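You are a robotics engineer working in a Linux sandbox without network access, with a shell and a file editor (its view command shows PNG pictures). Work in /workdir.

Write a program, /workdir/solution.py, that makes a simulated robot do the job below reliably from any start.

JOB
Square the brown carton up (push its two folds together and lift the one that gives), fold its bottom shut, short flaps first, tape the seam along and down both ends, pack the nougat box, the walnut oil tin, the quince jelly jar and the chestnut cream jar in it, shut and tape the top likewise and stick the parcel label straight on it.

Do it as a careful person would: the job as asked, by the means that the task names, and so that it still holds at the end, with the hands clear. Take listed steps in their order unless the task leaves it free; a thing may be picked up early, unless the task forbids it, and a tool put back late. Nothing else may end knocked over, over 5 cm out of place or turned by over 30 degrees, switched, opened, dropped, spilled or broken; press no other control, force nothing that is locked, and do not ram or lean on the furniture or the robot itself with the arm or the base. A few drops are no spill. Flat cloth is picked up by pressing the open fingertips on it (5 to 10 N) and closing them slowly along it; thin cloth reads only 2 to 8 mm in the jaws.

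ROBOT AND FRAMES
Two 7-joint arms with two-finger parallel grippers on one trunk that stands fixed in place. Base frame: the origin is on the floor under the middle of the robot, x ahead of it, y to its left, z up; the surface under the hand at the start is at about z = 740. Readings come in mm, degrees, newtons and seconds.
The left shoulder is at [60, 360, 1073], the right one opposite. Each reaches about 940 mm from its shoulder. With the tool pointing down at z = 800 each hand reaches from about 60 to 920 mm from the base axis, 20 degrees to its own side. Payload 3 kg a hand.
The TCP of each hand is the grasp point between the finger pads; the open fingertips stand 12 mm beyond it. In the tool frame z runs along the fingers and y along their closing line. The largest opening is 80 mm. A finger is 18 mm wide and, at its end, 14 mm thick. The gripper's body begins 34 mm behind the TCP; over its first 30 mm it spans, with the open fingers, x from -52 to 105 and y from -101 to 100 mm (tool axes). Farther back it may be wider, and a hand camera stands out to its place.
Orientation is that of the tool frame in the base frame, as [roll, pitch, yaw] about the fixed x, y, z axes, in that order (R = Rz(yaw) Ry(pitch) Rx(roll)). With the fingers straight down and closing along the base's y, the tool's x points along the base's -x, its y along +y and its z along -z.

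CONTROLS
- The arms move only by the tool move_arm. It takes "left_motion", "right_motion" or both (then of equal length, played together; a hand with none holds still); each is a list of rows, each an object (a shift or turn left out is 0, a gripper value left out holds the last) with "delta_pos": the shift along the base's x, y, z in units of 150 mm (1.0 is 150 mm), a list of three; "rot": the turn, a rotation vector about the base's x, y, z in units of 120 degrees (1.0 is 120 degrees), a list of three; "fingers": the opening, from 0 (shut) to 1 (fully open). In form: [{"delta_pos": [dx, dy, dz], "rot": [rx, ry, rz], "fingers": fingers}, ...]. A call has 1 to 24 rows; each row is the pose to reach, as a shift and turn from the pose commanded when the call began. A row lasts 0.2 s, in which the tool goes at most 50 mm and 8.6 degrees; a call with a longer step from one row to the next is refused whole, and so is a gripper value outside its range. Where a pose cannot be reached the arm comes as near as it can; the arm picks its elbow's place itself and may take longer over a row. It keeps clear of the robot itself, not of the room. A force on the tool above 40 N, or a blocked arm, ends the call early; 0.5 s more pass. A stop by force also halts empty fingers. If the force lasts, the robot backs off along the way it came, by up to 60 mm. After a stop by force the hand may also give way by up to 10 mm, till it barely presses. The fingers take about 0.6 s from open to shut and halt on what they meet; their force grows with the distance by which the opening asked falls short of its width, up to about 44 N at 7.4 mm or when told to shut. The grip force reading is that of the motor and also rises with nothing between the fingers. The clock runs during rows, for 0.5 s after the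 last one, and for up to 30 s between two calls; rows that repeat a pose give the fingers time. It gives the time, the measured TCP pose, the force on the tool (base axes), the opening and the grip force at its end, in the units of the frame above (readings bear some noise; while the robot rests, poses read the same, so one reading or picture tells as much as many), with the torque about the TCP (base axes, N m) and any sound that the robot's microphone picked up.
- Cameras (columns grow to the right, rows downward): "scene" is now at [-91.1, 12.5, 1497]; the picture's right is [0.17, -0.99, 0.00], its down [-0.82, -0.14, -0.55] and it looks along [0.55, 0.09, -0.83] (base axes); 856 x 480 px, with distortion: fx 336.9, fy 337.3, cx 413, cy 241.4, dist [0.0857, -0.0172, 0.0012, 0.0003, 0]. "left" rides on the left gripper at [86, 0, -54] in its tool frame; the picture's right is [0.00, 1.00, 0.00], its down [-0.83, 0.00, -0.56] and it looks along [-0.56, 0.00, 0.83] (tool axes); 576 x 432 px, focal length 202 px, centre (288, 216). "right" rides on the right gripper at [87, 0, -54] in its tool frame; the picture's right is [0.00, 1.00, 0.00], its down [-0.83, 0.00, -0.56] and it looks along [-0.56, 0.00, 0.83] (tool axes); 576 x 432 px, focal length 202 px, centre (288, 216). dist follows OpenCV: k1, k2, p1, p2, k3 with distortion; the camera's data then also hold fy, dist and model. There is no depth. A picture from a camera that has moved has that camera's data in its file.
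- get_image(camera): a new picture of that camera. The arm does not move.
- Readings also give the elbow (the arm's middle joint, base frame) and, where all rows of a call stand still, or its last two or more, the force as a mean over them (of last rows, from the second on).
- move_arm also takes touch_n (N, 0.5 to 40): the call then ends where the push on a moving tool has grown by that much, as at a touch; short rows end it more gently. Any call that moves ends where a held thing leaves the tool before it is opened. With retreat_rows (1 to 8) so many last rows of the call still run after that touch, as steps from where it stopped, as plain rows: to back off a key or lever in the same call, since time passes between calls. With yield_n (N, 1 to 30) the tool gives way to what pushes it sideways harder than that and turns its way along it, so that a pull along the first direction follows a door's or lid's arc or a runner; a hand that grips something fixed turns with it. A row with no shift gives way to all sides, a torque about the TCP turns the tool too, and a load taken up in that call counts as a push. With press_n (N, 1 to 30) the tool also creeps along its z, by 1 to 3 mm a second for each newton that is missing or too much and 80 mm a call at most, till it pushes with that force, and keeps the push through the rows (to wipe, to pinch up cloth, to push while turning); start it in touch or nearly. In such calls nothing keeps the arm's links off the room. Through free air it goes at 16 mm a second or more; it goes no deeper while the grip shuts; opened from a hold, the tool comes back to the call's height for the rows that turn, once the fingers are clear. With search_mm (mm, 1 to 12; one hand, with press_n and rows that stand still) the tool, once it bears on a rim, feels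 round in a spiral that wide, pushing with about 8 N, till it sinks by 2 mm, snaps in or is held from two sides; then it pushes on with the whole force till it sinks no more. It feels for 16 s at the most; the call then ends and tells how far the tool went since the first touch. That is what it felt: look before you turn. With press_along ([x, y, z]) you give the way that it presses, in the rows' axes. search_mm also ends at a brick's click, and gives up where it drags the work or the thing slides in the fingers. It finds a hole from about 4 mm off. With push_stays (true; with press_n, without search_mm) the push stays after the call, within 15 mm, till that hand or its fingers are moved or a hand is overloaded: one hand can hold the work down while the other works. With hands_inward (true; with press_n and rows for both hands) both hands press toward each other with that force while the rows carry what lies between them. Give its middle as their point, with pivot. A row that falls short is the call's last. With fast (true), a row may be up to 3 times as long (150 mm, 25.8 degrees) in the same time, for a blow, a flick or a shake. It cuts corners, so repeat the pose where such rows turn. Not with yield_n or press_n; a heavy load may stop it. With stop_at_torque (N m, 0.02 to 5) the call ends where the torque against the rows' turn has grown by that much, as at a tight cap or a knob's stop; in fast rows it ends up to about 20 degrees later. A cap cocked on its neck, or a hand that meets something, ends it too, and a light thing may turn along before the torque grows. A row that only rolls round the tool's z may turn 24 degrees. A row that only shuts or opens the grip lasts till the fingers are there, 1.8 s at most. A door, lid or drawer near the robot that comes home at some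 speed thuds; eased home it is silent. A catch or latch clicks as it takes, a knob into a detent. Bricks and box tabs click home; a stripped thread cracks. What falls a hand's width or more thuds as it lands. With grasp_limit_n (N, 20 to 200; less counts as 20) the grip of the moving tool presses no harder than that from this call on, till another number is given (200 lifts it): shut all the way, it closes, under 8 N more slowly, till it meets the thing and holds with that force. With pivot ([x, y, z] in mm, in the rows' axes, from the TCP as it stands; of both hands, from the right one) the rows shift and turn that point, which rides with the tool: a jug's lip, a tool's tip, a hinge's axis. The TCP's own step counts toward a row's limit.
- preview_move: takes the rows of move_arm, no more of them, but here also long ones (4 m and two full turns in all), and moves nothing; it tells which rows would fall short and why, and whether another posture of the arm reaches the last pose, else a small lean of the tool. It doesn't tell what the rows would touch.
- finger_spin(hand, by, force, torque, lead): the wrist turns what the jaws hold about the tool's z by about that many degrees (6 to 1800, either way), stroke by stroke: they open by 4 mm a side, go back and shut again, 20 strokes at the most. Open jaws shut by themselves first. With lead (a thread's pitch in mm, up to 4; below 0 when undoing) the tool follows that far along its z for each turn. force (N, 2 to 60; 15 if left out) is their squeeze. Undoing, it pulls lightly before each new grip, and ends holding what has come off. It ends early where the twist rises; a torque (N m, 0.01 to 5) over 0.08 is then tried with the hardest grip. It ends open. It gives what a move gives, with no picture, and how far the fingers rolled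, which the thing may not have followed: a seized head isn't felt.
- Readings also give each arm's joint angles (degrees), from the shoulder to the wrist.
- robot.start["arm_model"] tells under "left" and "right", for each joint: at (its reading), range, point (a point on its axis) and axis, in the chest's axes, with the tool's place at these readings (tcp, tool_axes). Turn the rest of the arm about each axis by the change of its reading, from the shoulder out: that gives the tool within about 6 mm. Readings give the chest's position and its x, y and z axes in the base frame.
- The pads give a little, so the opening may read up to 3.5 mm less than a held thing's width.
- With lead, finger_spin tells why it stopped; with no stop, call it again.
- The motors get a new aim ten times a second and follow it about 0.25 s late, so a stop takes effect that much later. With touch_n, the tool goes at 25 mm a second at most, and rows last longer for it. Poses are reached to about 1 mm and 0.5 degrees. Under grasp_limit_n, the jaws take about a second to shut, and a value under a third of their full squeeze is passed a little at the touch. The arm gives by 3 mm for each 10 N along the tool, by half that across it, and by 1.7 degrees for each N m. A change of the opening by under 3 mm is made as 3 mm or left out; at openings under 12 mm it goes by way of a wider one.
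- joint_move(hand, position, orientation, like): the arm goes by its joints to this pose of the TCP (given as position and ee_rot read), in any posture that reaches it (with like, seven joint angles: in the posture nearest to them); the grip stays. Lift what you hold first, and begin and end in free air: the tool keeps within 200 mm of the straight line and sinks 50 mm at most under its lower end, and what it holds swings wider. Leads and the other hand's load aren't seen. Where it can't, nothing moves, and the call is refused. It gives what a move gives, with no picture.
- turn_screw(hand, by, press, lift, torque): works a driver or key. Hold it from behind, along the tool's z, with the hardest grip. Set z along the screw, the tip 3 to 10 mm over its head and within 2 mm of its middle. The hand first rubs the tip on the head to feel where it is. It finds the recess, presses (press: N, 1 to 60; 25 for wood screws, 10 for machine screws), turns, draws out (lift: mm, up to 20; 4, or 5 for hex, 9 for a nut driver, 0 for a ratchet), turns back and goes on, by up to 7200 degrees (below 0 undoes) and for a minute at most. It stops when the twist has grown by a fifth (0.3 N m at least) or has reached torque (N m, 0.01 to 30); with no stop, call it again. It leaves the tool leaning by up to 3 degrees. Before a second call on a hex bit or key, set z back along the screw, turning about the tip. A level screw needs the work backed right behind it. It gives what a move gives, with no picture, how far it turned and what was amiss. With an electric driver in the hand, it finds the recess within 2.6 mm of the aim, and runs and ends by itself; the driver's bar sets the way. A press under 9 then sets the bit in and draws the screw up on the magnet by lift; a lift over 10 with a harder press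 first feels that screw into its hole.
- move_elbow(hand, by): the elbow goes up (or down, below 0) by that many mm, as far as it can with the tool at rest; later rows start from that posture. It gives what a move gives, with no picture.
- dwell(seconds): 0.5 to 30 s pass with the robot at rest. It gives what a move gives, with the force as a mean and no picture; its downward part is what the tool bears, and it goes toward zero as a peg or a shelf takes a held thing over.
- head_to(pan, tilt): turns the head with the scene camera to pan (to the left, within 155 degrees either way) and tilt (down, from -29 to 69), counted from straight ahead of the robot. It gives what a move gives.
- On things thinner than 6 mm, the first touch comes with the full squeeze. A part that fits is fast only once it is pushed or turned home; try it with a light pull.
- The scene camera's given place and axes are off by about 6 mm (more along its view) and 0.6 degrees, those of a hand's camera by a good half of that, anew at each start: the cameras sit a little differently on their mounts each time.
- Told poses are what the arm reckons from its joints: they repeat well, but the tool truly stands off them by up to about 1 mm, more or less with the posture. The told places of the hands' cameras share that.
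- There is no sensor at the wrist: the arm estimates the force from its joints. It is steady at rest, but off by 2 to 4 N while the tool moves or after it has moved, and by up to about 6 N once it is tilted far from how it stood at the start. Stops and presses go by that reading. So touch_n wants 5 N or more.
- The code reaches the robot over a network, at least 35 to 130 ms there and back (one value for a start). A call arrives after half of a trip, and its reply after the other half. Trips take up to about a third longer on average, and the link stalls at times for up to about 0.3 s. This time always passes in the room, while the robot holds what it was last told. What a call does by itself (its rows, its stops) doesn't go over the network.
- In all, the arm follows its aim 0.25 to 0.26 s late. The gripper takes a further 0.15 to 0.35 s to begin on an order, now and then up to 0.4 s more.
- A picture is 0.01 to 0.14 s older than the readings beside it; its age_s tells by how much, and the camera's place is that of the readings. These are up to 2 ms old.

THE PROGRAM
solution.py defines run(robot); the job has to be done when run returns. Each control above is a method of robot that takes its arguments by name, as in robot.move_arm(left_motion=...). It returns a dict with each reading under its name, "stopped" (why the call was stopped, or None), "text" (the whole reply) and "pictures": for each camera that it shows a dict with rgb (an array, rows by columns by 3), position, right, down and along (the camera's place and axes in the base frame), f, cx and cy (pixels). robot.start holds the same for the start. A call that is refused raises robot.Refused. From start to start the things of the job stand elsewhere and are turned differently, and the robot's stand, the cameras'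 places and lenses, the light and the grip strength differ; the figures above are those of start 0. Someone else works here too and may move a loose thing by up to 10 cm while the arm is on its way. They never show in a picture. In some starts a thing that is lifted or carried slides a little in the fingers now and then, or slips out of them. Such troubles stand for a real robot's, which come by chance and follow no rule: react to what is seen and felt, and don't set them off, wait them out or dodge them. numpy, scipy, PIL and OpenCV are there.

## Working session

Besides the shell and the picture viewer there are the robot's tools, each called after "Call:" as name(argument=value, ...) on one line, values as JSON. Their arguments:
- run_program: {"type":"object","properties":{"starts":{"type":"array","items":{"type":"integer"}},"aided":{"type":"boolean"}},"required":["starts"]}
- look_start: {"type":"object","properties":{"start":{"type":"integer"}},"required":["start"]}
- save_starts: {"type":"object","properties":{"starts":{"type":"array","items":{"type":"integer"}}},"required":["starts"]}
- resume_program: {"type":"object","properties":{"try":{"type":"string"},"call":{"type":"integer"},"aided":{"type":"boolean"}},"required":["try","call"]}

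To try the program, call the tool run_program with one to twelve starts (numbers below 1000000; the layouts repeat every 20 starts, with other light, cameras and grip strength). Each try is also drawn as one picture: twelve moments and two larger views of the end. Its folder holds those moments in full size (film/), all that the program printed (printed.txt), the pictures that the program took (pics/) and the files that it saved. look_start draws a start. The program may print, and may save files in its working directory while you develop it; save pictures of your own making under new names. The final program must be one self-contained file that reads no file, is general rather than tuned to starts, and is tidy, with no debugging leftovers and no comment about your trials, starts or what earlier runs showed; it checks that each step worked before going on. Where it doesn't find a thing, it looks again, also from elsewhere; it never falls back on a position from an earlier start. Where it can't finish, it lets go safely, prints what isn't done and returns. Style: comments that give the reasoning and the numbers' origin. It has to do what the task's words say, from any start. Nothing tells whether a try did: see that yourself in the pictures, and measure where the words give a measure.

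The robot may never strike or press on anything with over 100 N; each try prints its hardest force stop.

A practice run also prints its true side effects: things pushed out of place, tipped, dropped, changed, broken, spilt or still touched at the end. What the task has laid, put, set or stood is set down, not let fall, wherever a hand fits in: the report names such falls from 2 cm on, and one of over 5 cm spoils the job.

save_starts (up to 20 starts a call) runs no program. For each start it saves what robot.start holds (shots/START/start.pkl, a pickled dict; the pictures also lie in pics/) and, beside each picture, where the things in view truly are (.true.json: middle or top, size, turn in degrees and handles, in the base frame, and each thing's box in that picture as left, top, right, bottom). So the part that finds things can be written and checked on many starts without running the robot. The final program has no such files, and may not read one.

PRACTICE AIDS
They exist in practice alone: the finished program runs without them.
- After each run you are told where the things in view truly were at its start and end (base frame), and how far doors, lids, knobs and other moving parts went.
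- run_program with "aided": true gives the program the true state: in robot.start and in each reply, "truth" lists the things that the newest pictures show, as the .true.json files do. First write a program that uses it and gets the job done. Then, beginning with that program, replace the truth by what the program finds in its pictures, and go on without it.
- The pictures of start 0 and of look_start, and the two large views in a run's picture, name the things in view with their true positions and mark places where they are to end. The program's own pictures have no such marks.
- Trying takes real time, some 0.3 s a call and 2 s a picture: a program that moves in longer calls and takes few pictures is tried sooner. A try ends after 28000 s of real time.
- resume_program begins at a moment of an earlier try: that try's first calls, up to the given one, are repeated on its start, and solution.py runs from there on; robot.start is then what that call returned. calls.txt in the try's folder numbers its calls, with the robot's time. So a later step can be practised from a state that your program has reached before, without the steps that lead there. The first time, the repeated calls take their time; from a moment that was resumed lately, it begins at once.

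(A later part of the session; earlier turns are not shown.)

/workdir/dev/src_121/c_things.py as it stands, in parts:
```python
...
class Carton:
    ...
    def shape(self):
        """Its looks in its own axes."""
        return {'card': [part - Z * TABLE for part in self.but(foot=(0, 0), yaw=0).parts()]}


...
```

View /workdir/v/c121_bottom.png

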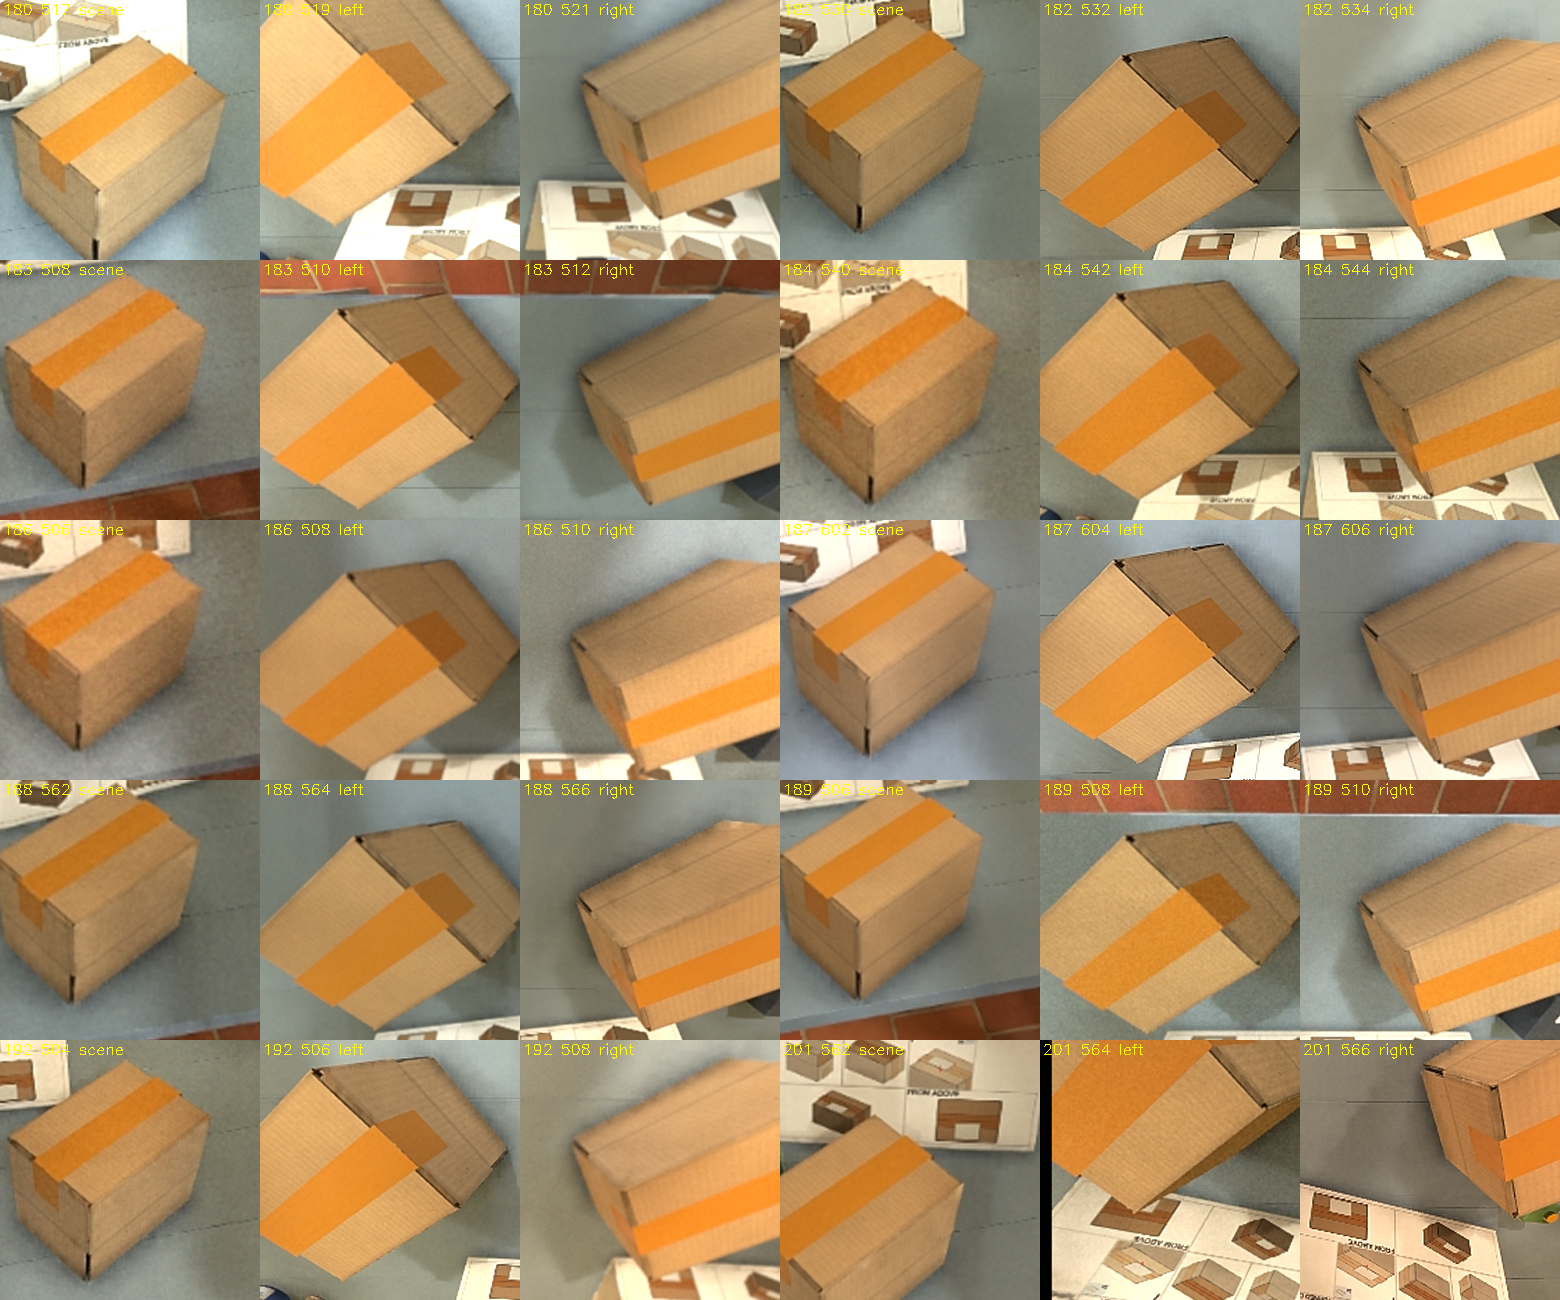

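View /workdir/v/c121_pack.png

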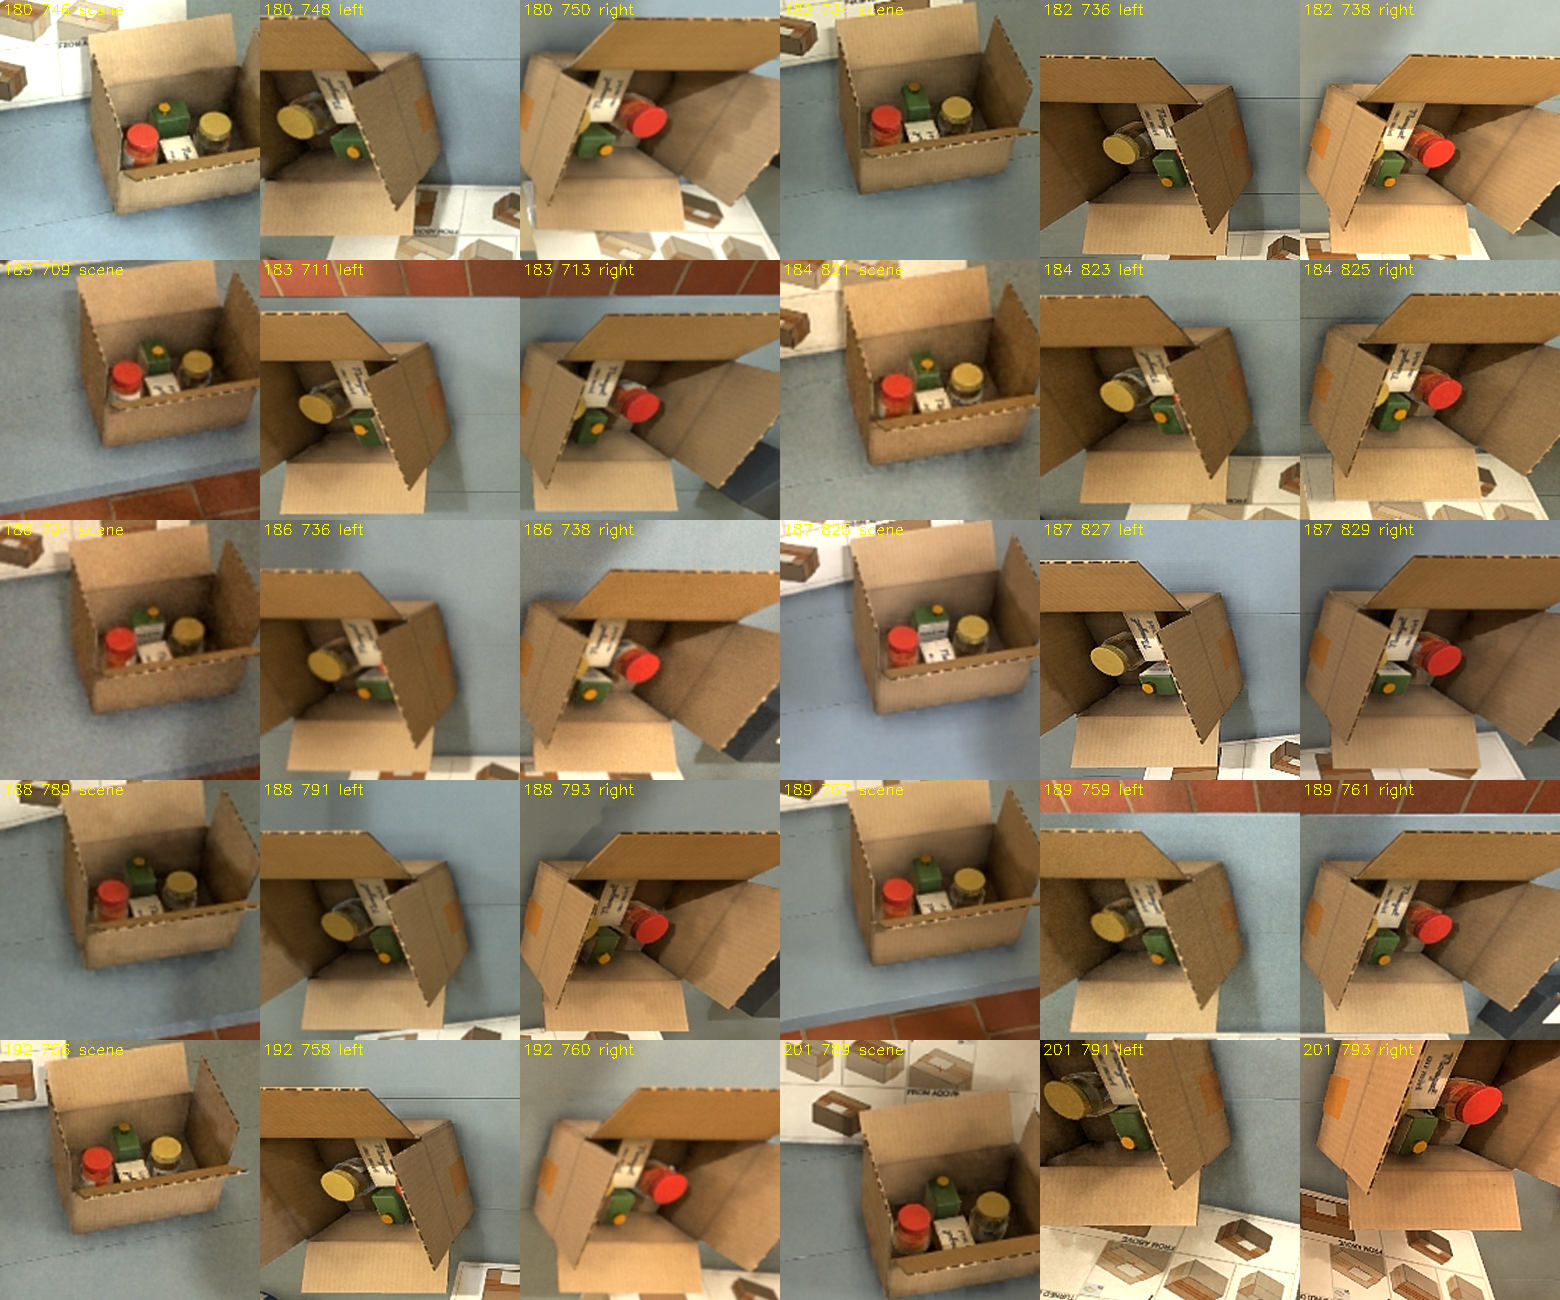

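View /workdir/v/c121_end.png

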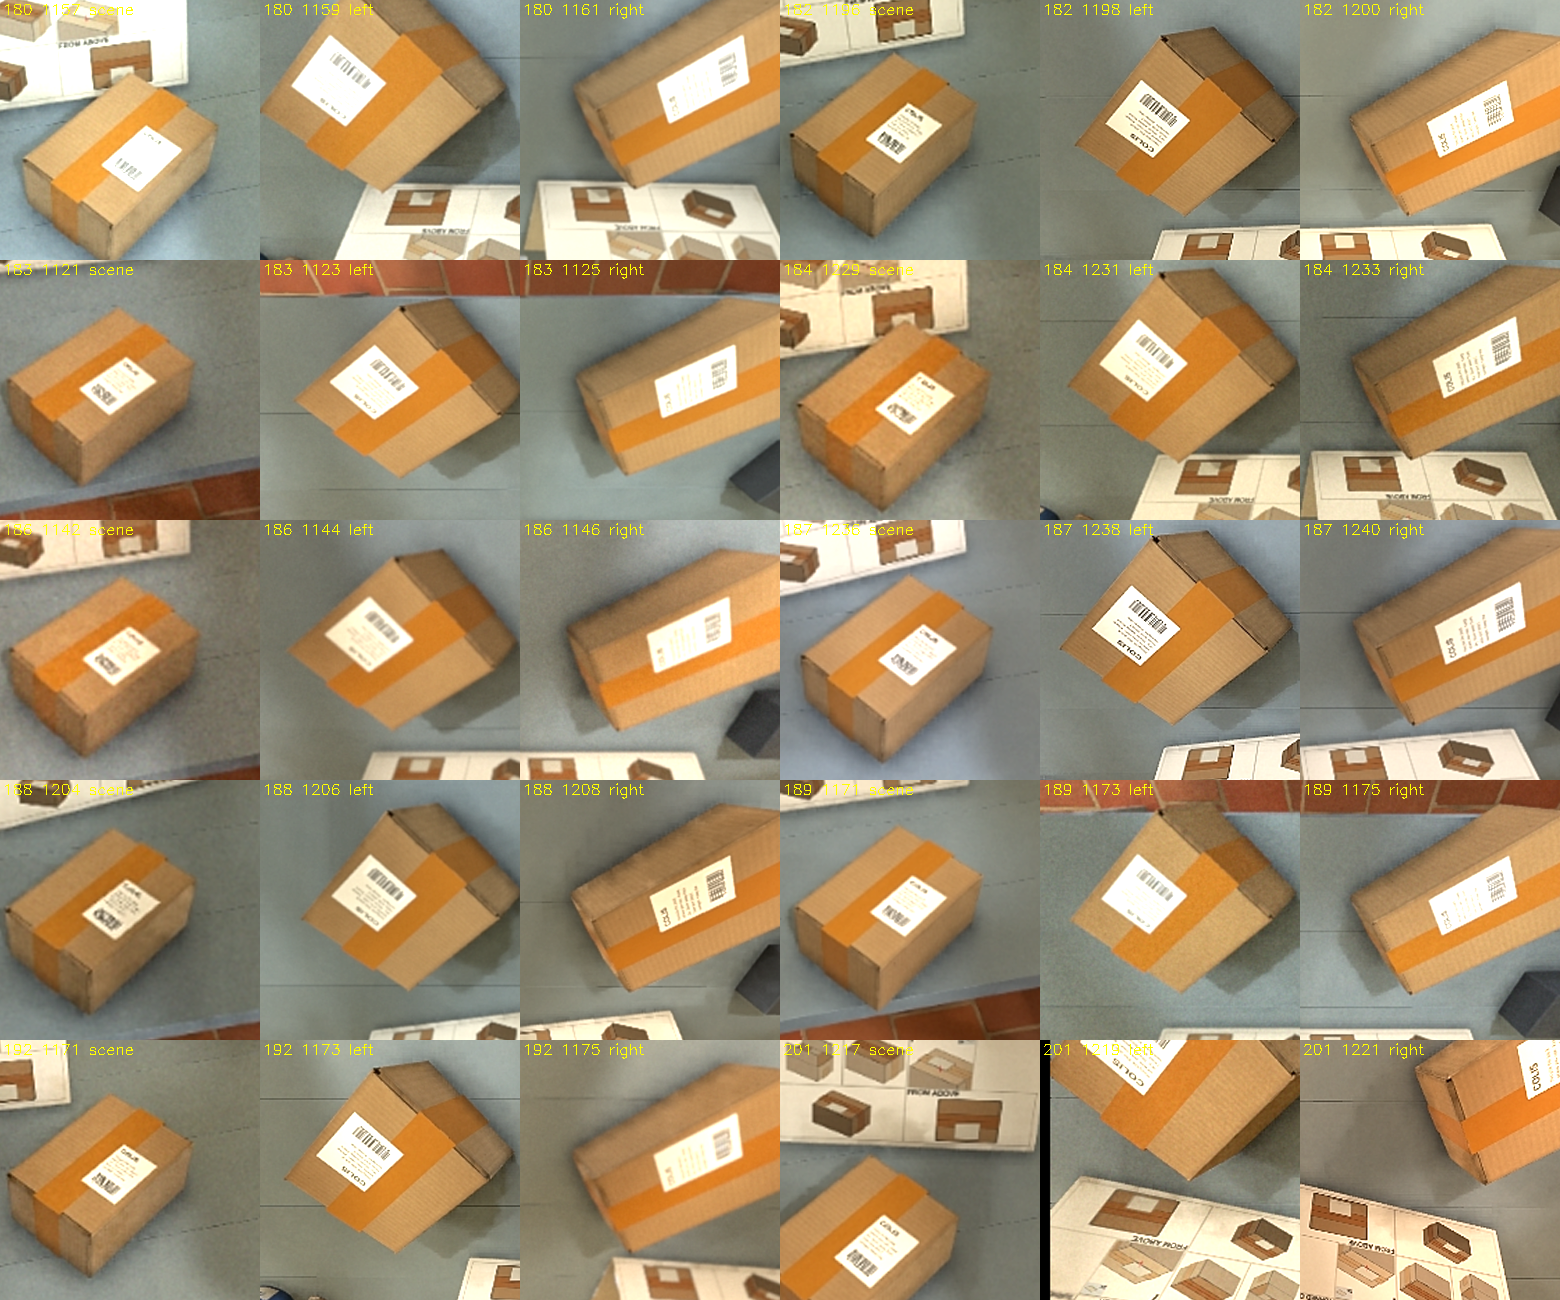

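```bash
cd /workdir; python3 - <<'E'
import cv2,glob,numpy as np
def g(n): 
    f=glob.glob(f'runs/121_start201/pics/*{n}_*.png'); f=[x for x in f if int(x.split('/')[-1].split('_')[0])==n][0]
    im=cv2.imread(f); return cv2.resize(im,(round(im.shape[1]*400/im.shape[0]),400))
cv2.imwrite('v/c201.png',np.vstack([np.hstack([g(n) for n in r]) for r in ((562,564),(1217,1219))]))
E
```

```text
(no output)
```

View /workdir/v/c201.png

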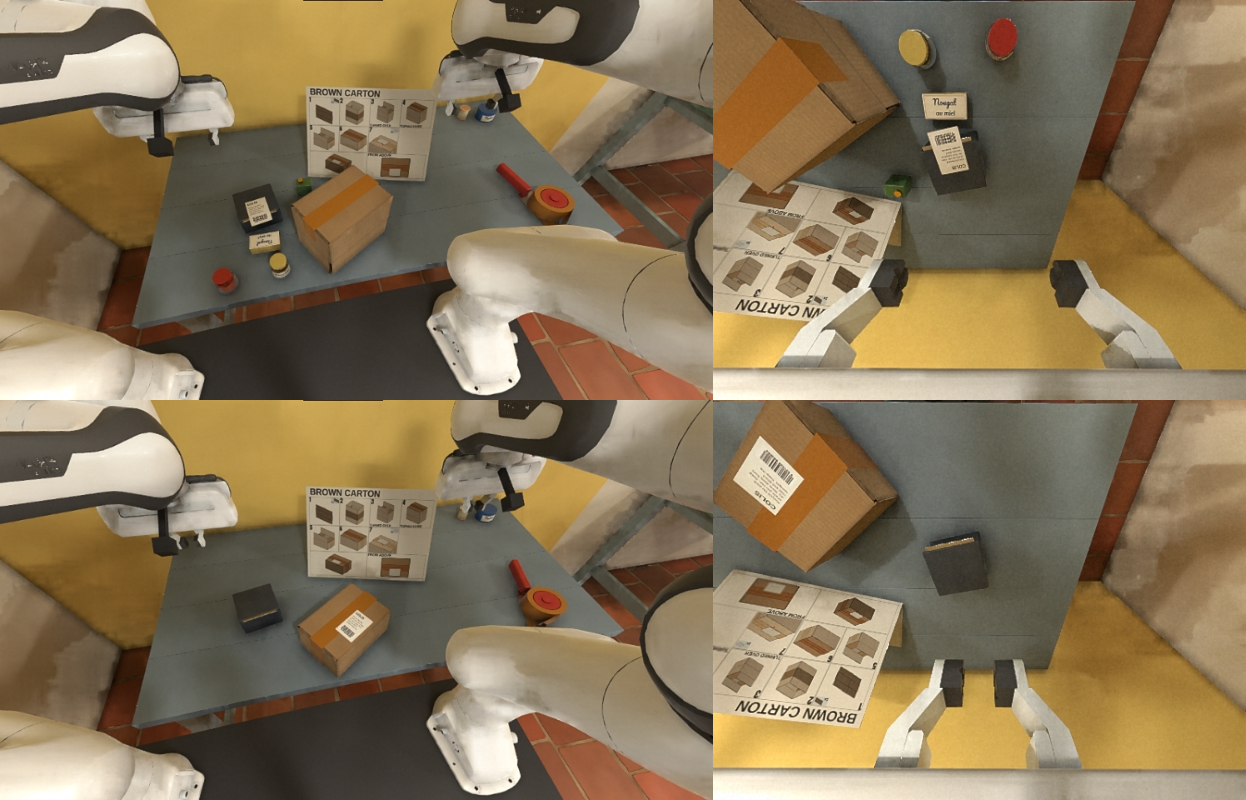

